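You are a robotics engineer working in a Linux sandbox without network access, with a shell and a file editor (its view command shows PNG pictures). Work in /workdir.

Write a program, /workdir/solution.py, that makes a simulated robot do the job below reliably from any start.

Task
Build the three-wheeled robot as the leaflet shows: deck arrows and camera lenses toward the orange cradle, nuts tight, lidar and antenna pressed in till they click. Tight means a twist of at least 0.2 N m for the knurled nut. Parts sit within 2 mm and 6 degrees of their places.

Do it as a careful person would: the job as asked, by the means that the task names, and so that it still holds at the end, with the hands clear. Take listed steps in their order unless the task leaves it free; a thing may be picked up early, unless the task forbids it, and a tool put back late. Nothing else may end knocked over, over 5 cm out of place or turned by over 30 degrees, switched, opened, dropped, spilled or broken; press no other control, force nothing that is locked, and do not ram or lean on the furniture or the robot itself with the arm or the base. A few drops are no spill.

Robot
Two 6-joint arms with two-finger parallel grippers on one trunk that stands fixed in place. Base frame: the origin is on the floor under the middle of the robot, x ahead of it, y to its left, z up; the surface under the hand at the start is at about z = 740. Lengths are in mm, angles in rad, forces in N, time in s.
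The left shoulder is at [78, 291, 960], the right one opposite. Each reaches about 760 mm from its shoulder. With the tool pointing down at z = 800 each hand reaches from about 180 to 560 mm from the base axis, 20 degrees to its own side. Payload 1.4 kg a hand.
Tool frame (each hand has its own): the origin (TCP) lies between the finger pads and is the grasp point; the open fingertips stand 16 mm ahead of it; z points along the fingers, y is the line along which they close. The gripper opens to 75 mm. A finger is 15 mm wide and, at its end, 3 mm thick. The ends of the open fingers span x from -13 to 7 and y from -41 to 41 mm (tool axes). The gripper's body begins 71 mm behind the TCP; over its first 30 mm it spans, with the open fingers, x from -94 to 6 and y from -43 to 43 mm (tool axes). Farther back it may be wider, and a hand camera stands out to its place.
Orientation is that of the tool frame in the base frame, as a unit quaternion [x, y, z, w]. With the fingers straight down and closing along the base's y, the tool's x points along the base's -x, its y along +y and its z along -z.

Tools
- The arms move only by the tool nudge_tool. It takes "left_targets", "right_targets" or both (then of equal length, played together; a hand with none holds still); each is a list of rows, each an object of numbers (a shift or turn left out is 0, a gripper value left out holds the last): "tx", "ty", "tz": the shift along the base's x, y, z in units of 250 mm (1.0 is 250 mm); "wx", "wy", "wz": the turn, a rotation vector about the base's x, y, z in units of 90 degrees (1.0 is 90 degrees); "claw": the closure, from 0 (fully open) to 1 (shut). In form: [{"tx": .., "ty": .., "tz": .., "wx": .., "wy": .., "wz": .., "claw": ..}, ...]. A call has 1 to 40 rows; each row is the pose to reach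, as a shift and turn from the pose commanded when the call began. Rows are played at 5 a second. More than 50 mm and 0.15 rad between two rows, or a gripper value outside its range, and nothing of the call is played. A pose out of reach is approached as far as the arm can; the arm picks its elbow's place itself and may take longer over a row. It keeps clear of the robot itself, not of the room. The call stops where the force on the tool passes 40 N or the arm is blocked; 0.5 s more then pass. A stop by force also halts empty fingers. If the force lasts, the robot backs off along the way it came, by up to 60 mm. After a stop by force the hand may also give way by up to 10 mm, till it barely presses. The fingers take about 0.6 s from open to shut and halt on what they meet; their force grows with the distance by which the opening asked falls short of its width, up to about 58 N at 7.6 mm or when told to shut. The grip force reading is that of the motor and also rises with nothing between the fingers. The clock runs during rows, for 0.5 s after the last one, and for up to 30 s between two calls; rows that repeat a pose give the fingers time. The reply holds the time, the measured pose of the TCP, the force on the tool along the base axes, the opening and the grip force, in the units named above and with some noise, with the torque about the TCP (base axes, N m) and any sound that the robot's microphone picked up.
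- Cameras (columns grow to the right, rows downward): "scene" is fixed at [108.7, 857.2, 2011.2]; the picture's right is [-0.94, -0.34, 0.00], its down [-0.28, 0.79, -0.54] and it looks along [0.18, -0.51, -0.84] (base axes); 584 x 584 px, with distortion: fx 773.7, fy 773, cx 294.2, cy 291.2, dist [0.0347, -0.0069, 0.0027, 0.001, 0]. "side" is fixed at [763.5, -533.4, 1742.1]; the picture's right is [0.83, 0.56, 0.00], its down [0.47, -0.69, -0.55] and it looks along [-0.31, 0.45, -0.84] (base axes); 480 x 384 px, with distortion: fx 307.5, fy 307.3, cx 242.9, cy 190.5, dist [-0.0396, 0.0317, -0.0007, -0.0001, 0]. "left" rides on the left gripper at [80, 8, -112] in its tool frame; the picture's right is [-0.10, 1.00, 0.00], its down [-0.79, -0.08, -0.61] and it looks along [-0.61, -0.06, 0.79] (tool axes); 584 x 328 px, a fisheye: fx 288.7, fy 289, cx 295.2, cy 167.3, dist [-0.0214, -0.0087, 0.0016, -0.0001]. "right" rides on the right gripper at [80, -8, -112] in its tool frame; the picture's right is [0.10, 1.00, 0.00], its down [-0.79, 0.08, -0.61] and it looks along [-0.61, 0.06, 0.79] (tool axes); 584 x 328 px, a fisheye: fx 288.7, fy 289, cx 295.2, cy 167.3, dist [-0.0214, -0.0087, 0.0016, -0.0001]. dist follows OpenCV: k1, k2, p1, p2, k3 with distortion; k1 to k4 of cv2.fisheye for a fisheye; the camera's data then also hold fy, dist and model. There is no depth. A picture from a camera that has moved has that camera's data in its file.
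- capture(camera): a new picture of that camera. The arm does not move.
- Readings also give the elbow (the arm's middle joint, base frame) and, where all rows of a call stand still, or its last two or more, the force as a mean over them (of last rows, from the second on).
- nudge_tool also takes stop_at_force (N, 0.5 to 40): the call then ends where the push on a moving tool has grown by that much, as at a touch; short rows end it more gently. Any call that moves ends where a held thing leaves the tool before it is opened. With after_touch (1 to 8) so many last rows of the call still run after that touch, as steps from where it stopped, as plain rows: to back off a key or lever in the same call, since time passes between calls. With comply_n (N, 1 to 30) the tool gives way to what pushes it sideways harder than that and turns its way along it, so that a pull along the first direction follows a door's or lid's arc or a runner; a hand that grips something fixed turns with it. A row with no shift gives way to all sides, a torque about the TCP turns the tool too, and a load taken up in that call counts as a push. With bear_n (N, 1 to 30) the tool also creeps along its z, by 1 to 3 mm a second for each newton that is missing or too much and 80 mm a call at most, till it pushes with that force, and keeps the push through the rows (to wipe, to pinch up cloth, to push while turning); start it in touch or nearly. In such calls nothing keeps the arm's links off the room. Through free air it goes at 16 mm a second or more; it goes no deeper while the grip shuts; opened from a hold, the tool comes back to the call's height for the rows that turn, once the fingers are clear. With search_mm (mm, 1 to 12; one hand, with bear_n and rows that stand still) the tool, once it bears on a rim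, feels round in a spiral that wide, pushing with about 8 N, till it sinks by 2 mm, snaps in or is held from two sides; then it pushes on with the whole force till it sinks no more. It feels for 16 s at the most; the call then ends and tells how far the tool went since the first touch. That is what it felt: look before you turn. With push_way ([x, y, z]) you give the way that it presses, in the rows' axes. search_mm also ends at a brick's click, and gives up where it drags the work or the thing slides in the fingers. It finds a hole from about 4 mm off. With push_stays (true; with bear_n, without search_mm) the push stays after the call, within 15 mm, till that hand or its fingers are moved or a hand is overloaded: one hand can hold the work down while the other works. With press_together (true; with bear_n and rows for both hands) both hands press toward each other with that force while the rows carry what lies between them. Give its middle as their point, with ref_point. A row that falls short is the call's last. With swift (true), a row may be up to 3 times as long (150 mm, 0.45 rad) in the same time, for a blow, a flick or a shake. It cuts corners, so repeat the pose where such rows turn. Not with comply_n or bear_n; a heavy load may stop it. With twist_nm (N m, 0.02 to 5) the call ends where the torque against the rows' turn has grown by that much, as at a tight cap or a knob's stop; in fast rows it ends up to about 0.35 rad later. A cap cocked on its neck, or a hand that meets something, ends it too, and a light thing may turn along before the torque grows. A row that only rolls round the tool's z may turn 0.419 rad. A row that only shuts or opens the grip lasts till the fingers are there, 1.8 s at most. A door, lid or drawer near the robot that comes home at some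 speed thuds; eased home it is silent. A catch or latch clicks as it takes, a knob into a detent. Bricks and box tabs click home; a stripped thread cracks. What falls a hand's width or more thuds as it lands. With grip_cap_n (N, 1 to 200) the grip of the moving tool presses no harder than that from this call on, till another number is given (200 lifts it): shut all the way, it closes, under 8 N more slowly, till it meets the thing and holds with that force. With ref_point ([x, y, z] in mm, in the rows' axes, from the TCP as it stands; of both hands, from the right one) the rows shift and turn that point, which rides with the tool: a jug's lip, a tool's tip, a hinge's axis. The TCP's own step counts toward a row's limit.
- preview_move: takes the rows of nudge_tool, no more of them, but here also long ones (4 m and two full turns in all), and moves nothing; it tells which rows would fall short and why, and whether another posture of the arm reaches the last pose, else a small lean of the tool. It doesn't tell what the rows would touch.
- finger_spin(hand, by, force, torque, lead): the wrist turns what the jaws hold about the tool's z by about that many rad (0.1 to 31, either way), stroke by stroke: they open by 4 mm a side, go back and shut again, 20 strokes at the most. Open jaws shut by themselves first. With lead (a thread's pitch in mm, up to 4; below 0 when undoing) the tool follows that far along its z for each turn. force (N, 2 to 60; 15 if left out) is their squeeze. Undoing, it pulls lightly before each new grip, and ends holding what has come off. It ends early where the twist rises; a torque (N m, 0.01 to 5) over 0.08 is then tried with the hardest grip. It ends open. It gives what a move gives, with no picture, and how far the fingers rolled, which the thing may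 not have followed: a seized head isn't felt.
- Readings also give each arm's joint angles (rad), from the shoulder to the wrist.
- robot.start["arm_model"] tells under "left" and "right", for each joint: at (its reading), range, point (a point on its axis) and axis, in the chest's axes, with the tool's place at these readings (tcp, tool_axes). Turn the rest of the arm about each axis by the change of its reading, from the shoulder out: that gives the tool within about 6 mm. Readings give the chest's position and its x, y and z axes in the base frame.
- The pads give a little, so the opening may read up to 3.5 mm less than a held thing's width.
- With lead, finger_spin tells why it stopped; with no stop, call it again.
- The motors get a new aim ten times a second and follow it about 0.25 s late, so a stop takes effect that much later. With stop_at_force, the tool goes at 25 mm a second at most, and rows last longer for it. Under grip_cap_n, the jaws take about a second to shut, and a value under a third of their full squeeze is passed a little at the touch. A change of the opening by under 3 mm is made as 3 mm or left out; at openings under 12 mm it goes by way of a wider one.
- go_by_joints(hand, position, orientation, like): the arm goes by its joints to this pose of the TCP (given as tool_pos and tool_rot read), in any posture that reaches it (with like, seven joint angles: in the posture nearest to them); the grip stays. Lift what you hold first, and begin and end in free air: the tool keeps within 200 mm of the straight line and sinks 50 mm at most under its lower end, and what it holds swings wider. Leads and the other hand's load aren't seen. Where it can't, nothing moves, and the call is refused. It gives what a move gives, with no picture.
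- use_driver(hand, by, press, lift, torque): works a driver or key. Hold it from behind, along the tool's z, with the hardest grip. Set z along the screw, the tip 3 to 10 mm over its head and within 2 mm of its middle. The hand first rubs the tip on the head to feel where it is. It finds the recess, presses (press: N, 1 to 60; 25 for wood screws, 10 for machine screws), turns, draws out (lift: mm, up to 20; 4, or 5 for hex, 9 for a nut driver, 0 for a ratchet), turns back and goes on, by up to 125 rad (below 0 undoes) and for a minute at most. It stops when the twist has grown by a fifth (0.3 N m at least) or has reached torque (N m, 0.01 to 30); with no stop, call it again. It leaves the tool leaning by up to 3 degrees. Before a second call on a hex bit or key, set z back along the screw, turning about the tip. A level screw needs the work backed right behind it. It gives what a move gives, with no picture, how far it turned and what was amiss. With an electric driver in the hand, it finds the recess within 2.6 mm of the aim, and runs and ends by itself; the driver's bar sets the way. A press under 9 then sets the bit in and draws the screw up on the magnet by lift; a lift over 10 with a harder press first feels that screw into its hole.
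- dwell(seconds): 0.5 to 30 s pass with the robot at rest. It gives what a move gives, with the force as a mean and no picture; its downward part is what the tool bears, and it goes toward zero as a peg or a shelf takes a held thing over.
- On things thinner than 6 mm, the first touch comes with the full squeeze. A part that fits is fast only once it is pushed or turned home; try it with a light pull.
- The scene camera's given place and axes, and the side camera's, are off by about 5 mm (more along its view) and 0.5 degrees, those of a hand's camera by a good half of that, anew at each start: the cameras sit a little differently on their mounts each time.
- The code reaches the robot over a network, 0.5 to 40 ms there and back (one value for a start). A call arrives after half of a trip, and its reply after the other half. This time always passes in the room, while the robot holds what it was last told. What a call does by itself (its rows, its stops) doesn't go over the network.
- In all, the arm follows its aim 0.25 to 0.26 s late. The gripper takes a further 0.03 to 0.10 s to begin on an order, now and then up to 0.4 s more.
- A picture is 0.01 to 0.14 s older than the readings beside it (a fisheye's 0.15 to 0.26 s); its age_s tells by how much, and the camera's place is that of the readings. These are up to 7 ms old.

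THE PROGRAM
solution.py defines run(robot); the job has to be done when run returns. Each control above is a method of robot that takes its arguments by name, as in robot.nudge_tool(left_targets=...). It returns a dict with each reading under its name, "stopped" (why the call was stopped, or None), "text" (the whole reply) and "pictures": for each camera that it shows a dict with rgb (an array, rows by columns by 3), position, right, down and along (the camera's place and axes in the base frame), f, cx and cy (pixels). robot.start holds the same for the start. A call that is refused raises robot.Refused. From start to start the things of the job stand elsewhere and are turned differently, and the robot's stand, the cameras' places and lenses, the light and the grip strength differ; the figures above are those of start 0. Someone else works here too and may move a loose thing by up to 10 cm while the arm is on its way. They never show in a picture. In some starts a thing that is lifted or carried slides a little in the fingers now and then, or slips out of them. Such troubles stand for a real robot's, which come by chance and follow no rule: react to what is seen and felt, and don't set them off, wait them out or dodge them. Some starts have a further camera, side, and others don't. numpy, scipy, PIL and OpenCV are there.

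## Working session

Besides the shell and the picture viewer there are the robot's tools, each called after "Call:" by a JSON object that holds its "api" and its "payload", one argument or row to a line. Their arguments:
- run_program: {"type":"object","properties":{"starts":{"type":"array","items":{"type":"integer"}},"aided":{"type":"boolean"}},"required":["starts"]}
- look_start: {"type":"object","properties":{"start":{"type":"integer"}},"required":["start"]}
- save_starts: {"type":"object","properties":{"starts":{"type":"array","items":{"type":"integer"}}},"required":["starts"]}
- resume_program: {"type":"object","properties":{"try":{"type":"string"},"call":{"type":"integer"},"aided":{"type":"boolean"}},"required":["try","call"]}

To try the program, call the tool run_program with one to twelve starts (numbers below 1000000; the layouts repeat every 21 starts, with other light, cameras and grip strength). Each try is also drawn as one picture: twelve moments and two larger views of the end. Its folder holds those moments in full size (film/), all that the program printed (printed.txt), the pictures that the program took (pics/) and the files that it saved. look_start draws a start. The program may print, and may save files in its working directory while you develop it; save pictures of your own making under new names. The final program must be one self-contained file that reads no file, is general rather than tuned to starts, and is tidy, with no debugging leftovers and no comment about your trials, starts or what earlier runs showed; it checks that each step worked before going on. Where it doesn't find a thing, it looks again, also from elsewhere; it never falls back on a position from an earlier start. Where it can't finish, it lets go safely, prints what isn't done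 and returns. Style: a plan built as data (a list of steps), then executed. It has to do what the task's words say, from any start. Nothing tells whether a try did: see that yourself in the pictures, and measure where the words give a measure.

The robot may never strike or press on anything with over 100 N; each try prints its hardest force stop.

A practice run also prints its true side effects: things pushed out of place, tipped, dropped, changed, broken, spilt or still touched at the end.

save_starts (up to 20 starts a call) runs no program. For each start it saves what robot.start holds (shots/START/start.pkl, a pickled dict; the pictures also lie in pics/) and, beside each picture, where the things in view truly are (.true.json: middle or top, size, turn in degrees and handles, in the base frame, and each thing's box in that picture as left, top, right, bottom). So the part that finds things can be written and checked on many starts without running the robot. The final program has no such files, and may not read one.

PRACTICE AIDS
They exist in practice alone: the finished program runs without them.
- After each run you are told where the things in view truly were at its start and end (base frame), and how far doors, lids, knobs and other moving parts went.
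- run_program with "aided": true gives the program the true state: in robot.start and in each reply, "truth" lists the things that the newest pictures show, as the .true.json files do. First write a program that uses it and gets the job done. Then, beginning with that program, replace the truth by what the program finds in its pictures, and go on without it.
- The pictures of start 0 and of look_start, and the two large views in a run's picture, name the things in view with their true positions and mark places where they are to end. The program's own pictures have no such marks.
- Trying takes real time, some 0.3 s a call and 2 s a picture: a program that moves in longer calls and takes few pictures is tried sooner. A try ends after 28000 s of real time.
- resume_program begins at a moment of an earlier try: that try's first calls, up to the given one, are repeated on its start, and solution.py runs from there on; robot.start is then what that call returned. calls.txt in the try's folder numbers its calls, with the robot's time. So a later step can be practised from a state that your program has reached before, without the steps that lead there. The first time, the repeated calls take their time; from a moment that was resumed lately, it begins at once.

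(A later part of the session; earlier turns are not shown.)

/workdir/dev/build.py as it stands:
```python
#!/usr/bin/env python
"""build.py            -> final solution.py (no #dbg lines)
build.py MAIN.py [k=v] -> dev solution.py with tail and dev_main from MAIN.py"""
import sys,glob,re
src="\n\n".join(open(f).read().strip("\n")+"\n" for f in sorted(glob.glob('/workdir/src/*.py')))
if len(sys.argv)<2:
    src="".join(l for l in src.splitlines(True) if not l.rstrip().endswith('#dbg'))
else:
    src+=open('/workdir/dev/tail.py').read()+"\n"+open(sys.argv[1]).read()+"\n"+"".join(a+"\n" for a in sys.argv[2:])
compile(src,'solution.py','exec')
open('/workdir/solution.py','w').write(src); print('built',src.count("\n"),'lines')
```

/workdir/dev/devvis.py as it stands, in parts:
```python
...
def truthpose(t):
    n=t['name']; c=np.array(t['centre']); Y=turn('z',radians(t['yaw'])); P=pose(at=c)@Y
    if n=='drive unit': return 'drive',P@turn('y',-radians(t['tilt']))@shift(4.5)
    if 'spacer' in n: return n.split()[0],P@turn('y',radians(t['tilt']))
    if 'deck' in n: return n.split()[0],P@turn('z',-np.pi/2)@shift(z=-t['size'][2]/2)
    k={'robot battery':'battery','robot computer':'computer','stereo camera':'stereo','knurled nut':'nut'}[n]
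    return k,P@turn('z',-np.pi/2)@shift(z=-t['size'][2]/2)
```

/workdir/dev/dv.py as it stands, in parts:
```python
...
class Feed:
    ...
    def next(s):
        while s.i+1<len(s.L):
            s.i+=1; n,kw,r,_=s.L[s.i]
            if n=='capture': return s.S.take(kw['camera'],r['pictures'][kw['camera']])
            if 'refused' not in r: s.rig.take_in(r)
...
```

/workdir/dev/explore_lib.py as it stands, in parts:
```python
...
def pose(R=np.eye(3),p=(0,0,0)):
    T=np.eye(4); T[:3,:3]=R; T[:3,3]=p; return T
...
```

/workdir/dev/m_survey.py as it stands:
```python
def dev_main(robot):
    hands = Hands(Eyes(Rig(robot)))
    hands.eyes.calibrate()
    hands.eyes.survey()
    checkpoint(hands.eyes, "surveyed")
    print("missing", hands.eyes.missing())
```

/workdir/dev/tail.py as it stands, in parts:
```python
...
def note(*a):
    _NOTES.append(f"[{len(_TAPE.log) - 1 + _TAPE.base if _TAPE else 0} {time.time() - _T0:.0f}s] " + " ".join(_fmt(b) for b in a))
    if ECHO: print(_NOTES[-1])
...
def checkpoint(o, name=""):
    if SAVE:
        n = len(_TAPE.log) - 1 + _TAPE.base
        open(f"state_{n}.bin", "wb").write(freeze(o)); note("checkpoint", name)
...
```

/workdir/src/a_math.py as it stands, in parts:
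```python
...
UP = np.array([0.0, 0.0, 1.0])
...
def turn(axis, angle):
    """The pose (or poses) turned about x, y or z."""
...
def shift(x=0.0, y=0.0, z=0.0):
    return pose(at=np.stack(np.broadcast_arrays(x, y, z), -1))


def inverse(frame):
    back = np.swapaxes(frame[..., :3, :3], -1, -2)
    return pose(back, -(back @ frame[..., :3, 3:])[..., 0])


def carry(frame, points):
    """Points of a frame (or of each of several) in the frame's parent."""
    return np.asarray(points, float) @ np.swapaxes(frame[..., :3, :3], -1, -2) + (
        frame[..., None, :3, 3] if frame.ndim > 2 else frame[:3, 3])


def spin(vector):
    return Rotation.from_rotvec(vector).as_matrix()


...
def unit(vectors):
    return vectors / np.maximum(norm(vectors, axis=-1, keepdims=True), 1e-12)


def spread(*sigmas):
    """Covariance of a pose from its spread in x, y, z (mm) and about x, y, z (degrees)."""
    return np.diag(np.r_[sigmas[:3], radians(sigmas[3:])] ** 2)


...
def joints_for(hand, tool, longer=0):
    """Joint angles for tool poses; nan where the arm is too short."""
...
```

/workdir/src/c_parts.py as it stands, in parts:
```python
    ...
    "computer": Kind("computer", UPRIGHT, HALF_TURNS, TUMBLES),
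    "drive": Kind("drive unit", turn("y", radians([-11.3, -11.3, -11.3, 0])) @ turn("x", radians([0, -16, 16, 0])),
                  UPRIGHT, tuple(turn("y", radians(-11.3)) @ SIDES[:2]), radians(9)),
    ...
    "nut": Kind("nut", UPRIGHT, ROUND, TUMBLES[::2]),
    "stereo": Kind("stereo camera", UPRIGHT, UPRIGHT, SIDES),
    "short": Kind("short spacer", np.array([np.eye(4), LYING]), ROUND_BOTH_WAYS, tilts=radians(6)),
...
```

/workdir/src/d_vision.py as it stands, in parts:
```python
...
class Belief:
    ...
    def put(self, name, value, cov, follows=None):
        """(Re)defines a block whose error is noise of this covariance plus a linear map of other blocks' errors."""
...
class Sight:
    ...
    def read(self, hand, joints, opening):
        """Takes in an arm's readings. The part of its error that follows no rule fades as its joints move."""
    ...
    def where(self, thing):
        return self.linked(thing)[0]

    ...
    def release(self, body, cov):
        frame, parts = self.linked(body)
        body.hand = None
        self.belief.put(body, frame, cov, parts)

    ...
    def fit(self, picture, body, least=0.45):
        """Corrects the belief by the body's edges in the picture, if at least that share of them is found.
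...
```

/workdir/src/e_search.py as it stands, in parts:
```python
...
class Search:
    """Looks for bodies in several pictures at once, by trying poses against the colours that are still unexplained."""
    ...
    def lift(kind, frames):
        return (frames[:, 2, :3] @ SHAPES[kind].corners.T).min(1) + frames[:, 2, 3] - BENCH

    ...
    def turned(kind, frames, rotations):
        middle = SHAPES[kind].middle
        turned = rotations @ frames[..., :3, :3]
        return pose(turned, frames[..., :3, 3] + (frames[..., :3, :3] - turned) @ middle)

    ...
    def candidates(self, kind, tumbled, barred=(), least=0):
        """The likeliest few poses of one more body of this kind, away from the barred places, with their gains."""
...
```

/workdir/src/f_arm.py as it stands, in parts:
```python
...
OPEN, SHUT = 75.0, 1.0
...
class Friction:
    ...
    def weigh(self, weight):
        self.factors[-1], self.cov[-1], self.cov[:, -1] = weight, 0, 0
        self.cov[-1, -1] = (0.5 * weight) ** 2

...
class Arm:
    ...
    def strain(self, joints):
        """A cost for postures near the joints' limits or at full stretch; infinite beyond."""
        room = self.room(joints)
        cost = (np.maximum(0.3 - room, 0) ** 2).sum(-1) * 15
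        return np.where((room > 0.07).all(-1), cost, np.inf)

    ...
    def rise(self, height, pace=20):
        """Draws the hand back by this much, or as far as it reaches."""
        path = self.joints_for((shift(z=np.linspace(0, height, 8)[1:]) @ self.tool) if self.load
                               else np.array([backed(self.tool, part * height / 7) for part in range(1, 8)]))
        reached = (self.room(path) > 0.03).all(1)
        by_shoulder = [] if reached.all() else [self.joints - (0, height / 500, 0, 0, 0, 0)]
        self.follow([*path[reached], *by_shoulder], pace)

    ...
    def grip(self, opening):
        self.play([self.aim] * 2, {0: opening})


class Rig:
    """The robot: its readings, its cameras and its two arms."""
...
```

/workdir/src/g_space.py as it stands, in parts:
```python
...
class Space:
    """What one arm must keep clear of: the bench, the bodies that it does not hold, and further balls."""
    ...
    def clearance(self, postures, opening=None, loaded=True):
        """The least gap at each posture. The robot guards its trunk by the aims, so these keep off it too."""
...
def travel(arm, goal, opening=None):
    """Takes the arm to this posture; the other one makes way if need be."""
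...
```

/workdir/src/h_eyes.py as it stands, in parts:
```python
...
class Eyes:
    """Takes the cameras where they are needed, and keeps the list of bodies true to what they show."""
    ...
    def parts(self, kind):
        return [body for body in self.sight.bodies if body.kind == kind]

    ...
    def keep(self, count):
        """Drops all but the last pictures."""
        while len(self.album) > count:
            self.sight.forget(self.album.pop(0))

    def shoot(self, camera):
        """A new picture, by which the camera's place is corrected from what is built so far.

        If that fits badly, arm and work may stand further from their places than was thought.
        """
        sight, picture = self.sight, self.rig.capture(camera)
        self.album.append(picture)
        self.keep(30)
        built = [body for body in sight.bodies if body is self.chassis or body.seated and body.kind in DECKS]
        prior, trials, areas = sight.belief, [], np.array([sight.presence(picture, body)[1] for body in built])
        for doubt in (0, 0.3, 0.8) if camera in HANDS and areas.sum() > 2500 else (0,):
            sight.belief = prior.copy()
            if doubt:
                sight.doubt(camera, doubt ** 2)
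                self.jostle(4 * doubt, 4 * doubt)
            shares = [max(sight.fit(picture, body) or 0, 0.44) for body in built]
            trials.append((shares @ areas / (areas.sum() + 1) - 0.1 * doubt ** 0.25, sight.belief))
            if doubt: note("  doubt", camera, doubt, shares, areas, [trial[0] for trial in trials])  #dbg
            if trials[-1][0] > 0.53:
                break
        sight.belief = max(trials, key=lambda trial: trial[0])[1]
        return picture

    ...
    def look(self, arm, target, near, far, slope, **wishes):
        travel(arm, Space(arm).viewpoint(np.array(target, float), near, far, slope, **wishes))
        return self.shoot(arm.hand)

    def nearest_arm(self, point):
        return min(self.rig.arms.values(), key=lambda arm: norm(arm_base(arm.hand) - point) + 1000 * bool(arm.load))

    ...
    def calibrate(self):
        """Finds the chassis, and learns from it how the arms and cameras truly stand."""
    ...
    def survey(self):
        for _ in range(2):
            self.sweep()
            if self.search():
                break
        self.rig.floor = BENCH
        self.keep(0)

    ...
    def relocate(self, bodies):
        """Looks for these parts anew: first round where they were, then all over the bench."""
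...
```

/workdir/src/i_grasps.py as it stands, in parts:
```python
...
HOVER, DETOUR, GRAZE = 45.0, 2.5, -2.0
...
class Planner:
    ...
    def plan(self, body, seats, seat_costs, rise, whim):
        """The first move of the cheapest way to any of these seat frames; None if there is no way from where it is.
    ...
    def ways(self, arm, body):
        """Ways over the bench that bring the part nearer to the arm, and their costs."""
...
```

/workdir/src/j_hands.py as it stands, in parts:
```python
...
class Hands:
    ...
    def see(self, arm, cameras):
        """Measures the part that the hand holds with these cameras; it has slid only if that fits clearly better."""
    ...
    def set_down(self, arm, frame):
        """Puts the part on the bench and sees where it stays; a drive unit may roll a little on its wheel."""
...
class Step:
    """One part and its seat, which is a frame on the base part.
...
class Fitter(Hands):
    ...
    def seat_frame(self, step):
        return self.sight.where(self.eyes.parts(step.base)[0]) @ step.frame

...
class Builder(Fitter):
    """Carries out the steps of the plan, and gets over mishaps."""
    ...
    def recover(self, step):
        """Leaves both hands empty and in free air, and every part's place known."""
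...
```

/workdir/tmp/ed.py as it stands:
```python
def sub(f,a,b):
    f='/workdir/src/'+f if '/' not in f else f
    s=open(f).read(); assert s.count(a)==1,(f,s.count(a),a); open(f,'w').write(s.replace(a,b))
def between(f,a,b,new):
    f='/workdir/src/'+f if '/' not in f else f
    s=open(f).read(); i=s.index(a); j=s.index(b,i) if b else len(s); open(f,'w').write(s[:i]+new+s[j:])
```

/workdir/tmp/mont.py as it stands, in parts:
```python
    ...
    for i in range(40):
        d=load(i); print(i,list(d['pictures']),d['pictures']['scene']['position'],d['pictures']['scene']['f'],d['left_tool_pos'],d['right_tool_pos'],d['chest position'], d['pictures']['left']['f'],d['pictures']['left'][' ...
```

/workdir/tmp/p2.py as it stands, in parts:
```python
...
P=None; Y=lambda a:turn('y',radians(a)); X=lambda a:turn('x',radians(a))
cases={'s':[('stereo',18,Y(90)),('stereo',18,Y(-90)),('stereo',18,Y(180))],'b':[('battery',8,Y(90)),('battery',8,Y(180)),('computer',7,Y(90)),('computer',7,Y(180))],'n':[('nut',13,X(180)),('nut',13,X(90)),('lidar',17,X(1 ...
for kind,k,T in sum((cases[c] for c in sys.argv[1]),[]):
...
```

```bash
cd /workdir && cat > dev/m_drop.py <<'E'
NAMES = {"drive": "drive unit", "stereo": "stereo camera", "battery": "robot battery", "computer": "robot computer", "nut": "knurled nut", "lidar": "round lidar"}
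def dev_main(robot):
    B = Builder(Eyes(Rig(robot))); eyes, S, rig = B.eyes, B.sight, B.rig; rnd = np.random.default_rng(int(abs(robot.start["left_tool_pos"][0] * 10 + robot.start["right_tool_pos"][1] * 100)))
    eyes.calibrate(); eyes.survey(); checkpoint(eyes, "surveyed")
    def truth(kind, near):
        for e in _TAPE.log[::-1]:
            if e[0] == "capture":
                ts = [t for t in e[2].get("truth", []) if t["name"] == NAMES[kind]]
                if ts: return {k: v for k, v in min(ts, key=lambda t: norm(np.array(t["centre"]) - near)).items() if k in ("centre", "yaw", "tilt")}
    def study(kind, known, tag):
        new = [b for b in eyes.parts(kind) if b not in known]
        if not new: note("SAMPLE", tag, kind, "lost"); return
        body = new[0]; mid = carry(S.where(body), body.shape.middle); ways = []
        for slope in (55, 40):
            p = eyes.look(eyes.nearest_arm(mid), mid, 170, 260, slope, unlike=ways); ways.append(unit(S.where(p)[:3, 2] * (1, 1, 0)))
        t = truth(kind, mid); eyes.sample = body, t
        note("SAMPLE", tag, kind, mid, S.where(body)[2, :3], t); checkpoint(eyes, "sample")
        if kind in ("drive", "stereo") and t and norm(np.array(t["centre"]) - mid) < 15 and (45 < t["tilt"] < 135) != (abs(S.where(body)[2, 2]) < 0.7):
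            f = S.where(body); axis = f[:3, 0 if kind == "drive" else 1]
            fs = Search.turned(kind, f, spin(np.outer(radians(np.arange(-180, 180, 3)), axis)))
            g = fs[np.argmin(abs(fs[:, 2, 2] - abs(np.cos(radians(t["tilt"])))))]; g[2, 3] -= Search.lift(kind, g[None])[0]
            S.belief.put(body, g, spread(2, 2, 2, 8, 8, 3)); note("corrected", [S.fit(p, body, 0.3) for p in eyes.album[-2:]])
        return body
    order = ["drive", "stereo", "nut", "drive", "stereo", "battery", "drive", "nut", "stereo", "computer", "drive", "lidar"]
    order = order[3 * rnd.integers(4):] + order * 3
    for kind in order:
        step = Step(kind, "chassis", shift(60, 0, 150), 10); body = None
        for again in range(2):
            try:
                eyes.keep(0); eyes.hints = {kind: B.seat_frame(step)[None]}
                bodies = [body] if body else sorted(B.candidates(step), key=lambda b: (S.where(b)[2, 2] < -0.5) + rnd.random())
                for body in bodies:
                    spots = B.planner.spots(body)[0][:, 0]; seats = shift(z=60) @ spots[spots[:, 2, 2] > 0.95]; seats = seats[rnd.permutation(len(seats))[:8]]
                    if move := B.planner.plan(body, seats, np.zeros((2, len(seats))), 20, 0.5): break
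                else: note("no move", kind); break
                known = [b for b in eyes.parts(kind) if b is not body]; arm = move.arm; tumbled = S.where(body)[2, 2] < 0.7
                if not B.pick(body, move): break
                arm.rise(HOVER, pace=15); B.see(arm, [arm.hand])
                if tumbled and not move.final:
                    B.set_down(arm, move.target); note("righting", move.target[2, :3], body in S.bodies)
                    body = study(kind, known, "righted")
                    break
                n = 4000; places = carry(spots, body.shape.middle[None])[:, 0]; places = places[:len(places) // 2 + 1]
                frames = pose(spin(unit(rnd.normal(size=(n, 3)) * (1, 1, 0)) * rnd.uniform(0, 1.6, (n, 1))), places[rnd.integers(len(places), size=n)] + UP * rnd.uniform(50, 170)) @ turn("z", rnd.uniform(0, 6.3, n)) @ shift(*-body.shape.middle)
                q = arm.joints_for(frames @ inverse(S.belief.values[body])); ok = np.flatnonzero(arm.strain(q) < 1)[:300]
                ok = ok[Space(arm).clearance(q[ok]) > 25]
                lean = abs(frames[ok, 2, 1 if kind == "drive" else 0]) if kind != "nut" else 1 - frames[ok, 2, 2]
                pick = ok[np.argmin(abs(lean - (rnd.uniform(0.5, 1) if kind != "nut" else rnd.uniform(0, 0.15))))]
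                travel(arm, q[pick]); note("drop", kind, S.where(body)[:3, 3], S.where(body)[2, :3])
                arm.grip(OPEN); S.release(body, spread(3, 3, 3, 5, 5, 5)); arm.friction.weigh(0); arm.rise(HOVER); eyes.keep(0); checkpoint(eyes, "dropped"); eyes.relocate([body])
                body = study(kind, known, "dropped")
                if not body or S.where(body)[2, 2] > 0.7 or kind != "drive": break
            except rig.troubles as trouble:
                note("TROUBLE", trouble, "" if isinstance(trouble, Trouble) else traceback.format_exc())
                with suppress(*rig.troubles): B.recover(step)
                break
E
grep -n '"truth"\|truth' dev/*.py tmp/*.py | grep -v "truthpose\|m_drop" | head -5; python dev/build.py dev/m_drop.py TIME_CAP=2000
```

```text
dev/batch.py:52:            s=slice(idx[b],idx[b]+6); m=[t for t in S.truth if t[0]==b.kind and norm(t[1][:2,3]-b.T[:2,3])<12]; Z=twist_between(b.T,pose(turn('z',np.arctan2(b.T[1,0],b.T[0,0]))[:3,:3],[*b.T[:2,3],BENCH]))
dev/explore2.py:11:    def __init__(s,truth,C,extra=()):
dev/explore2.py:12:        s.obs=[(t['centre'][0],t['centre'][1],max(t['size'][:2])/2*1.1 if t['tilt']<50 else 30,t['foot_top_z'][1]) for t in truth]+list(extra)
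dev/explore_lib.py:48:        extra={k:v for k,v in r.items() if not any(k.startswith(p) for p in('left_','right_','chest','text','pictures','truth','left joints','right joints')) and k!='t' and v is not None}
dev/explore_lib.py:69:        s.log.append(dict(kind='pic',cam=c,tag=tag,pic=r['pictures'][c],r={k:v for k,v in s.r.items() if k!='pictures'},truth=r.get('truth')))
built 2964 lines
```

```bash
cd /workdir && python - <<'E'
exec(open('tmp/ed.py').read())
between('dev/m_drop.py','    def truth(kind, near):','    def study(','''    def truth(kind, near):
        try:
            for e in _TAPE.log[:-8:-1]:
                ts = e[2].get("truth") or []; ts = next(v for v in ts.values() if isinstance(v, list)) if isinstance(ts, dict) else ts
                ts = [t for t in ts if t["name"] == NAMES[kind]]
                if ts: return {"tilt": 0, **{k: v for k, v in min(ts, key=lambda t: norm(np.array(t["centre"]) - near)).items() if k in ("centre", "yaw", "tilt")}}
        except Exception: note(traceback.format_exc())
''')
E
python dev/build.py dev/m_drop.py TIME_CAP=1900
```

```text
built 2966 lines
```

Call:
{"api": "run_program", "payload": {
  "starts": [0,2,3,5,9,10,11,13,16,17],
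  "aided": true
}}

```text
start 0: the program ran to its end; ended at 2147 s after 1279 calls; force stops 0; side effects: ov computer on the floor; ov camera on the floor; ov nut3 on the floor; ov battery was dropped, not set down; ov nut3 was dropped, not set down; ov drive3 was dropped, not set down; picture: runs/050_start0/film.png
truly, at the start (base frame, mm): drive unit middle [276.0, 471.0, 761.0], turned 98.0 degrees; drive unit middle [357.0, 483.0, 761.0], turned 94.0 degrees; drive unit middle [256.0, 295.0, 770.0], turned 160.0 degrees; short spacer middle [378.0, -236.0, 755.0], turned -61.0 degrees; short spacer middle [302.0, -84.0, 755.0], turned 15.0 degrees; short spacer middle [389.0, -491.0, 755.0], turned 90.0 degrees; long spacer middle [346.0, -333.0, 765.0], turned -145.0 degrees; long spacer middle [238.0, -258.0, 771.0], turned 46.0 degrees; long spacer middle [293.0, -42.0, 765.0], turned 30.0 degrees; lower deck middle [481.0, 221.0, 760.0], turned -170.0 degrees; upper deck middle [524.0, -273.0, 761.0], turned 4.0 degrees; robot battery middle [495.0, 382.0, 755.0], turned 178.0 degrees; robot computer middle [642.0, 330.0, 751.0], turned -171.0 degrees; stereo camera middle [333.0, -400.0, 754.0], turned 155.0 degrees; knurled nut middle [495.0, -504.0, 748.0], turned 130.0 degrees; knurled nut middle [331.0, -527.0, 748.0], turned -50.0 degrees
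truly, at the end (base frame, mm): 
lution.py", line 1500, in rest
    self.take_in(self.robot.dwell(seconds=0.5))
                 ~~~~~~~~~~~~~~~~^^^^^^^^^^^^^
  File "solution.py", line 2866, in call
    if t - _T0 > TIME_CAP: raise SystemExit("time cap")
                           ^^^^^^^^^^^^^^^^^^^^^^^^^^^^
SystemExit: time cap

calls 1279 pics 360 real 1901s in calls 1334s

start 2: the program ran to its end; ended at 2052 s after 1242 calls; force stops 0; side effects: ov camera on the floor; ov lidar on the floor; ov battery is still touched; ov drive2 was dropped, not set down; ov lidar was dropped, not set down; ov camera was dropped, not set down; picture: runs/050_start2/film.png
truly, at the start (base frame, mm): drive unit middle [418.0, 382.0, 761.0], turned 97.0 degrees; drive unit middle [391.0, 255.0, 771.0], turned 180.0 degrees; drive unit middle [391.0, 170.0, 771.0], turned 180.0 degrees; short spacer middle [387.0, 83.0, 755.0], turned -48.0 degrees; short spacer middle [341.0, -39.0, 755.0], turned -141.0 degrees; short spacer middle [708.0, -329.0, 755.0], turned -174.0 degrees; long spacer middle [335.0, -496.0, 765.0], turned 86.0 degrees; long spacer middle [762.0, -375.0, 765.0], turned 68.0 degrees; long spacer middle [341.0, -166.0, 771.0], turned -147.0 degrees; lower deck middle [555.0, 227.0, 760.0], turned -9.0 degrees; upper deck middle [570.0, -255.0, 761.0], turned -90.0 degrees; robot battery middle [530.0, 408.0, 755.0], turned -180.0 degrees; robot computer middle [727.0, 384.0, 751.0], turned -175.0 degrees; stereo camera middle [428.0, -419.0, 754.0], turned 138.0 degrees; knurled nut middle [411.0, -214.0, 748.0], turned -76.0 degrees; knurled nut middle [692.0, -116.0, 748.0], turned -118.0 degrees
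truly, at the end (base frame, mm): 
lution.py", line 1500, in rest
    self.take_in(self.robot.dwell(seconds=0.5))
                 ~~~~~~~~~~~~~~~~^^^^^^^^^^^^^
  File "solution.py", line 2866, in call
    if t - _T0 > TIME_CAP: raise SystemExit("time cap")
                           ^^^^^^^^^^^^^^^^^^^^^^^^^^^^
SystemExit: time cap

calls 1242 pics 358 real 1903s in calls 1242s

start 3: the program ran to its end; ended at 1789 s after 1075 calls; force stops 0; side effects: ov drive3 on the floor; ov nut1 on the floor; ov drive2 is still touched; ov drive2 was dropped, not set down; ov computer was dropped, not set down; ov camera was dropped, not set down; picture: runs/050_start3/film.png
truly, at the start (base frame, mm): drive unit middle [463.0, 478.0, 761.0], turned 163.0 degrees; drive unit middle [341.0, 305.0, 771.0], turned 180.0 degrees; drive unit middle [277.0, 153.0, 761.0], turned -53.0 degrees; short spacer middle [378.0, -232.0, 755.0], turned 71.0 degrees; short spacer middle [350.0, -159.0, 755.0], turned 37.0 degrees; short spacer middle [339.0, -102.0, 755.0], turned -124.0 degrees; long spacer middle [565.0, -441.0, 765.0], turned -34.0 degrees; long spacer middle [499.0, -463.0, 765.0], turned -135.0 degrees; long spacer middle [418.0, -504.0, 765.0], turned -131.0 degrees; lower deck middle [511.0, 281.0, 760.0], turned -2.0 degrees; upper deck middle [520.0, -205.0, 761.0], turned -90.0 degrees; robot battery middle [688.0, 510.0, 755.0], turned 146.0 degrees; robot computer middle [706.0, 245.0, 751.0], turned 48.0 degrees; stereo camera middle [313.0, -468.0, 754.0], turned 141.0 degrees; knurled nut middle [400.0, -125.0, 748.0], turned -81.0 degrees; knurled nut middle [620.0, -329.0, 748.0], turned 67.0 degrees
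truly, at the end (base frame, mm): 
lution.py", line 1500, in rest
    self.take_in(self.robot.dwell(seconds=0.5))
                 ~~~~~~~~~~~~~~~~^^^^^^^^^^^^^
  File "solution.py", line 2866, in call
    if t - _T0 > TIME_CAP: raise SystemExit("time cap")
                           ^^^^^^^^^^^^^^^^^^^^^^^^^^^^
SystemExit: time cap

calls 1075 pics 315 real 1901s in calls 1346s

start 5: the program ran to its end; ended at 2139 s after 1323 calls; force stops 0; side effects: ov drive3 on the floor; ov drive3 was dropped, not set down; ov nut2 was dropped, not set down; ov nut3 was dropped, not set down; ov lidar was dropped, not set down; picture: runs/050_start5/film.png
truly, at the start (base frame, mm): drive unit middle [527.0, 472.0, 761.0], turned -142.0 degrees; drive unit middle [344.0, 281.0, 770.0], turned 129.0 degrees; drive unit middle [391.0, 170.0, 771.0], turned 180.0 degrees; short spacer middle [389.0, 9.0, 755.0], turned 129.0 degrees; short spacer middle [394.0, -283.0, 755.0], turned 93.0 degrees; short spacer middle [363.0, -477.0, 755.0], turned 63.0 degrees; long spacer middle [387.0, -67.0, 765.0], turned 84.0 degrees; long spacer middle [596.0, -504.0, 765.0], turned 17.0 degrees; long spacer middle [352.0, -23.0, 765.0], turned 178.0 degrees; lower deck middle [601.0, 221.0, 760.0], turned -95.0 degrees; upper deck middle [570.0, -255.0, 761.0], turned -90.0 degrees; robot battery middle [728.0, 375.0, 755.0], turned -74.0 degrees; robot computer middle [383.0, 438.0, 751.0], turned -15.0 degrees; stereo camera middle [452.0, -455.0, 754.0], turned 68.0 degrees; knurled nut middle [753.0, -381.0, 748.0], turned 69.0 degrees; knurled nut middle [419.0, -525.0, 748.0], turned 23.0 degrees
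truly, at the end (base frame, mm): 
 targets}, **options))
                             ~~~~~~~~~~~~~~~~~~~~~~~~~^^^^^^^^^^^^^^^^^^^^^^^^^^^^^^^^^^^^^^^^^^^^^^^^
  File "solution.py", line 2866, in call
    if t - _T0 > TIME_CAP: raise SystemExit("time cap")
                           ^^^^^^^^^^^^^^^^^^^^^^^^^^^^
SystemExit: time cap

calls 1323 pics 357 real 1907s in calls 1340s

start 9: the program ran to its end; ended at 2052 s after 1253 calls; force stops 0; side effects: ov battery on the floor; ov camera on the floor; ov nut2 was dropped, not set down; ov lidar was dropped, not set down; ov camera was dropped, not set down; ov battery was dropped, not set down; picture: runs/050_start9/film.png
truly, at the start (base frame, mm): drive unit middle [376.0, 290.0, 761.0], turned 81.0 degrees; drive unit middle [423.0, 463.0, 761.0], turned -3.0 degrees; drive unit middle [400.0, 82.0, 761.0], turned 175.0 degrees; short spacer middle [420.0, -66.0, 755.0], turned 163.0 degrees; short spacer middle [438.0, -337.0, 755.0], turned 173.0 degrees; short spacer middle [523.0, -336.0, 755.0], turned -42.0 degrees; long spacer middle [420.0, 16.0, 765.0], turned -125.0 degrees; long spacer middle [363.0, -14.0, 765.0], turned 17.0 degrees; long spacer middle [482.0, -362.0, 765.0], turned 52.0 degrees; lower deck middle [586.0, 269.0, 760.0], turned -163.0 degrees; upper deck middle [620.0, -205.0, 761.0], turned -90.0 degrees; robot battery middle [564.0, 457.0, 755.0], turned 82.0 degrees; robot computer middle [757.0, 462.0, 751.0], turned -168.0 degrees; stereo camera middle [478.0, -259.0, 754.0], turned -87.0 degrees; knurled nut middle [736.0, 122.0, 748.0], turned 138.0 degrees; knurled nut middle [496.0, -126.0, 748.0], turned 166.0 degrees
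truly, at the end (base frame, mm): drive unit middle [484.0, -186.0, 761.0], turned -156.0 degrees; drive unit middle [421.0, 524.0, 761.0], turned -177.0 degrees; drive unit middle [482.0, 156.0, 761.0], turned -161.0 degrees; short spacer middle [420.0, -66.0, 755.0], turned 163.0 degrees; short spacer middle [438.0, -337.0, 755.0], turned 173.0 degrees; short spacer middle [523.0, -336.0, 755.0], turned -42.0 degrees; long spacer middle [383.0, 47.0, 747.0], turned -112.0 degrees; long spacer middle [363.0, -14.0, 765.0], turned 17.0 degrees; long spacer middle [482.0, -362.0, 765.0], turned 52.0 degrees; lower deck middle [586.0, 269.0, 760.0], turned -163.0 degrees; upper deck middle [620.0, -205.0, 761.0], turned -90.0 degrees; robot battery middle [5.0, 530.0, 18.0], turned 43.0 degrees; robot computer middle [757.0, 462.0, 751.0], turned -168.0 degrees; stereo camera middle [-125.0, -1081.0, 14.0], turned 42.0 degrees; knurled nut middle [736.0, 122.0, 748.0], turned 138.0 degrees; knurled nut middle [622.0, -447.0, 748.0], turned 101.0 degrees
 targets}, **options))
                             ~~~~~~~~~~~~~~~~~~~~~~~~~^^^^^^^^^^^^^^^^^^^^^^^^^^^^^^^^^^^^^^^^^^^^^^^^
  File "solution.py", line 2866, in call
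    if t - _T0 > TIME_CAP: raise SystemExit("time cap")
                           ^^^^^^^^^^^^^^^^^^^^^^^^^^^^
SystemExit: time cap

calls 1253 pics 391 real 1900s in calls 1253s

start 10: the program ran to its end; ended at 1564 s after 975 calls; force stops 0; side effects: ov camera on the floor; picture: runs/050_start10/film.png
truly, at the start (base frame, mm): drive unit middle [391.0, 440.0, 771.0], turned 180.0 degrees; drive unit middle [517.0, 462.0, 761.0], turned -23.0 degrees; drive unit middle [465.0, 352.0, 761.0], turned -2.0 degrees; short spacer middle [368.0, 99.0, 755.0], turned -31.0 degrees; short spacer middle [461.0, -267.0, 755.0], turned -93.0 degrees; short spacer middle [457.0, -365.0, 755.0], turned 46.0 degrees; long spacer middle [450.0, -179.0, 765.0], turned 168.0 degrees; long spacer middle [610.0, -255.0, 747.0], turned -25.0 degrees; long spacer middle [350.0, -192.0, 771.0], turned -154.0 degrees; lower deck middle [623.0, 302.0, 760.0], turned -179.0 degrees; upper deck middle [570.0, -155.0, 761.0], turned -90.0 degrees; robot battery middle [778.0, 411.0, 755.0], turned 47.0 degrees; robot computer middle [631.0, 490.0, 751.0], turned -46.0 degrees; stereo camera middle [344.0, -408.0, 754.0], turned 128.0 degrees; knurled nut middle [430.0, -73.0, 748.0], turned -48.0 degrees; knurled nut middle [446.0, -122.0, 748.0], turned -88.0 degrees
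truly, at the end (base frame, mm): drive unit middle [391.0, 440.0, 771.0], turned 180.0 degrees; drive unit middle [406.0, 57.0, 761.0], turned -77.0 degrees; drive unit middle [384.0, 162.0, 761.0], turned -93.0 degrees; short spacer middle [368.0, 100.0, 755.0], turned -31.0 degrees; short spacer middle [461.0, -267.0, 755.0], turned -93.0 degrees; short spacer middle [457.0, -365.0, 755.0], turned 46.0 degrees; long spacer middle [450.0, -179.0, 765.0], turned 168.0 degrees; long spacer middle [610.0, -255.0, 747.0], turned -25.0 degrees; long spacer middle [350.0, -192.0, 771.0], turned -154.0 degrees; lower deck middle [623.0, 302.0, 760.0], turned -179.0 degrees; upper deck middle [570.0, -155.0, 761.0], turned -90.0 degrees; robot battery middle [778.0, 411.0, 755.0], turned 47.0 degrees; robot computer middle [460.0, -495.0, 757.0], turned -51.0 degrees; stereo camera middle [174.0, -501.0, 12.0], turned -25.0 degrees; knurled nut middle [430.0, -73.0, 748.0], turned -48.0 degrees; knurled nut middle [446.0, -122.0, 748.0], turned -88.0 degrees
 targets}, **options))
                             ~~~~~~~~~~~~~~~~~~~~~~~~~^^^^^^^^^^^^^^^^^^^^^^^^^^^^^^^^^^^^^^^^^^^^^^^^
  File "solution.py", line 2866, in call
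    if t - _T0 > TIME_CAP: raise SystemExit("time cap")
                           ^^^^^^^^^^^^^^^^^^^^^^^^^^^^
SystemExit: time cap

calls 975 pics 303 real 1903s in calls 1373s

start 11: the program ran to its end; ended at 1864 s after 1163 calls; force stops 0; side effects: none; picture: runs/050_start11/film.png
truly, at the start (base frame, mm): drive unit middle [291.0, 340.0, 771.0], turned 180.0 degrees; drive unit middle [266.0, 450.0, 761.0], turned -122.0 degrees; drive unit middle [238.0, -81.0, 761.0], turned 91.0 degrees; short spacer middle [276.0, -499.0, 755.0], turned -147.0 degrees; short spacer middle [219.0, 136.0, 755.0], turned -60.0 degrees; short spacer middle [272.0, -258.0, 755.0], turned 172.0 degrees; long spacer middle [349.0, -390.0, 765.0], turned -138.0 degrees; long spacer middle [238.0, -505.0, 765.0], turned 133.0 degrees; long spacer middle [314.0, -393.0, 765.0], turned -81.0 degrees; lower deck middle [470.0, 215.0, 760.0], turned -90.0 degrees; upper deck middle [470.0, -255.0, 761.0], turned -90.0 degrees; robot battery middle [430.0, 417.0, 755.0], turned -75.0 degrees; robot computer middle [611.0, 296.0, 751.0], turned 11.0 degrees; stereo camera middle [313.0, -193.0, 754.0], turned -166.0 degrees; knurled nut middle [336.0, -263.0, 748.0], turned 121.0 degrees; knurled nut middle [319.0, -344.0, 748.0], turned 90.0 degrees
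truly, at the end (base frame, mm): 
 targets}, **options))
                             ~~~~~~~~~~~~~~~~~~~~~~~~~^^^^^^^^^^^^^^^^^^^^^^^^^^^^^^^^^^^^^^^^^^^^^^^^
  File "solution.py", line 2866, in call
    if t - _T0 > TIME_CAP: raise SystemExit("time cap")
                           ^^^^^^^^^^^^^^^^^^^^^^^^^^^^
SystemExit: time cap

calls 1163 pics 352 real 1909s in calls 1304s

start 13: the program ran to its end; ended at 2011 s after 1166 calls; force stops 0; side effects: ov lidar was dropped, not set down; ov drive2 was dropped, not set down; ov nut3 was dropped, not set down; ov drive3 was dropped, not set down; ov drive1 was dropped, not set down; picture: runs/050_start13/film.png
truly, at the start (base frame, mm): drive unit middle [391.0, 440.0, 771.0], turned 180.0 degrees; drive unit middle [391.0, 355.0, 771.0], turned 180.0 degrees; drive unit middle [377.0, 565.0, 761.0], turned -77.0 degrees; short spacer middle [362.0, 17.0, 755.0], turned -129.0 degrees; short spacer middle [353.0, -272.0, 761.0], turned -28.0 degrees; short spacer middle [598.0, -266.0, 755.0], turned -124.0 degrees; long spacer middle [342.0, -108.0, 771.0], turned -134.0 degrees; long spacer middle [679.0, -279.0, 765.0], turned -99.0 degrees; long spacer middle [309.0, -198.0, 765.0], turned 96.0 degrees; lower deck middle [570.0, 315.0, 760.0], turned -90.0 degrees; upper deck middle [570.0, -155.0, 761.0], turned -90.0 degrees; robot battery middle [478.0, 459.0, 755.0], turned -80.0 degrees; robot computer middle [721.0, 526.0, 751.0], turned 74.0 degrees; stereo camera middle [780.0, -293.0, 754.0], turned 65.0 degrees; knurled nut middle [406.0, -240.0, 748.0], turned 175.0 degrees; knurled nut middle [374.0, 180.0, 748.0], turned -59.0 degrees
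truly, at the end (base frame, mm): drive unit middle [422.0, 663.0, 786.0], turned 107.0 degrees; drive unit middle [377.0, -457.0, 761.0], turned 88.0 degrees; drive unit middle [405.0, 136.0, 761.0], turned -98.0 degrees; short spacer middle [494.0, -340.0, 747.0], turned -159.0 degrees; short spacer middle [353.0, -272.0, 761.0], turned -28.0 degrees; short spacer middle [598.0, -266.0, 755.0], turned -124.0 degrees; long spacer middle [342.0, -108.0, 771.0], turned -134.0 degrees; long spacer middle [679.0, -279.0, 765.0], turned -99.0 degrees; long spacer middle [309.0, -198.0, 765.0], turned 96.0 degrees; lower deck middle [570.0, 315.0, 760.0], turned -90.0 degrees; upper deck middle [571.0, -157.0, 761.0], turned -89.0 degrees; robot battery middle [428.0, -64.0, 755.0], turned -65.0 degrees; robot computer middle [721.0, 526.0, 751.0], turned 74.0 degrees; stereo camera middle [780.0, -293.0, 754.0], turned 66.0 degrees; knurled nut middle [342.0, -12.0, 748.0], turned -142.0 degrees; knurled nut middle [430.0, -10.0, 753.0], turned -86.0 degrees
lution.py", line 1500, in rest
    self.take_in(self.robot.dwell(seconds=0.5))
                 ~~~~~~~~~~~~~~~~^^^^^^^^^^^^^
  File "solution.py", line 2866, in call
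    if t - _T0 > TIME_CAP: raise SystemExit("time cap")
                           ^^^^^^^^^^^^^^^^^^^^^^^^^^^^
SystemExit: time cap

calls 1166 pics 321 real 1900s in calls 1353s

start 16: the program ran to its end; ended at 1763 s after 1104 calls; force stops 0; side effects: ov drive3 on the floor; ov nut1 on the floor; picture: runs/050_start16/film.png
truly, at the start (base frame, mm): drive unit middle [510.0, 486.0, 761.0], turned 10.0 degrees; drive unit middle [241.0, 285.0, 761.0], turned -106.0 degrees; drive unit middle [317.0, 480.0, 761.0], turned 38.0 degrees; short spacer middle [233.0, 98.0, 755.0], turned 124.0 degrees; short spacer middle [547.0, -105.0, 755.0], turned 46.0 degrees; short spacer middle [613.0, -149.0, 755.0], turned 171.0 degrees; long spacer middle [249.0, -36.0, 765.0], turned 161.0 degrees; long spacer middle [593.0, -352.0, 765.0], turned -41.0 degrees; long spacer middle [383.0, -482.0, 765.0], turned 106.0 degrees; lower deck middle [470.0, 215.0, 760.0], turned -90.0 degrees; upper deck middle [470.0, -255.0, 761.0], turned -90.0 degrees; robot battery middle [468.0, 404.0, 755.0], turned 163.0 degrees; robot computer middle [645.0, 280.0, 751.0], turned -142.0 degrees; stereo camera middle [318.0, -355.0, 754.0], turned 26.0 degrees; knurled nut middle [348.0, -424.0, 748.0], turned 157.0 degrees; knurled nut middle [257.0, -498.0, 748.0], turned -169.0 degrees
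truly, at the end (base frame, mm): drive unit middle [510.0, 486.0, 761.0], turned 10.0 degrees; drive unit middle [380.0, 251.0, 763.0], turned -132.0 degrees; short spacer middle [233.0, 98.0, 755.0], turned 124.0 degrees; short spacer middle [547.0, -105.0, 755.0], turned 46.0 degrees; short spacer middle [613.0, -149.0, 755.0], turned 171.0 degrees; long spacer middle [249.0, -36.0, 765.0], turned 161.0 degrees; long spacer middle [593.0, -352.0, 765.0], turned -41.0 degrees; long spacer middle [383.0, -482.0, 765.0], turned 106.0 degrees; lower deck middle [478.0, 213.0, 760.0], turned -89.0 degrees; upper deck middle [470.0, -255.0, 761.0], turned -90.0 degrees; robot battery middle [484.0, 351.0, 755.0], turned 156.0 degrees; robot computer middle [298.0, 493.0, 757.0], turned 55.0 degrees; stereo camera middle [283.0, -91.0, 752.0], turned 132.0 degrees; knurled nut middle [254.0, -498.0, 748.0], turned -169.0 degrees; knurled nut middle [422.0, -565.0, 748.0], turned -109.0 degrees; round lidar middle [540.0, -463.0, 764.0], turned 102.0 degrees
lution.py", line 1500, in rest
    self.take_in(self.robot.dwell(seconds=0.5))
                 ~~~~~~~~~~~~~~~~^^^^^^^^^^^^^
  File "solution.py", line 2866, in call
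    if t - _T0 > TIME_CAP: raise SystemExit("time cap")
                           ^^^^^^^^^^^^^^^^^^^^^^^^^^^^
SystemExit: time cap

calls 1104 pics 346 real 1902s in calls 1257s

start 17: the program ran to its end; ended at 2084 s after 1290 calls; force stops 0; side effects: ov camera on the floor; ov drive1 was dropped, not set down; ov camera was dropped, not set down; ov lidar was dropped, not set down; ov drive3 was dropped, not set down; picture: runs/050_start17/film.png
truly, at the start (base frame, mm): drive unit middle [291.0, 440.0, 771.0], turned 180.0 degrees; drive unit middle [291.0, 355.0, 771.0], turned 180.0 degrees; drive unit middle [291.0, 270.0, 771.0], turned 180.0 degrees; short spacer middle [253.0, 205.0, 755.0], turned -137.0 degrees; short spacer middle [603.0, -223.0, 755.0], turned -26.0 degrees; short spacer middle [229.0, -419.0, 755.0], turned 178.0 degrees; long spacer middle [268.0, 15.0, 765.0], turned 70.0 degrees; long spacer middle [253.0, 68.0, 765.0], turned 46.0 degrees; long spacer middle [294.0, -73.0, 747.0], turned -82.0 degrees; lower deck middle [470.0, 315.0, 760.0], turned -90.0 degrees; upper deck middle [470.0, -155.0, 761.0], turned -90.0 degrees; robot battery middle [577.0, 522.0, 755.0], turned -84.0 degrees; robot computer middle [351.0, 538.0, 751.0], turned -69.0 degrees; stereo camera middle [661.0, -317.0, 754.0], turned -127.0 degrees; knurled nut middle [587.0, -57.0, 748.0], turned 86.0 degrees; knurled nut middle [297.0, -318.0, 748.0], turned -114.0 degrees
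truly, at the end (base frame, mm): 
, self.robot.capture(camera=camera)["pictures"][camera])
                                   ~~~~~~~~~~~~~~~~~~^^^^^^^^^^^^^^^
  File "solution.py", line 2866, in call
    if t - _T0 > TIME_CAP: raise SystemExit("time cap")
                           ^^^^^^^^^^^^^^^^^^^^^^^^^^^^
SystemExit: time cap

calls 1290 pics 367 real 1900s in calls 1289s
```

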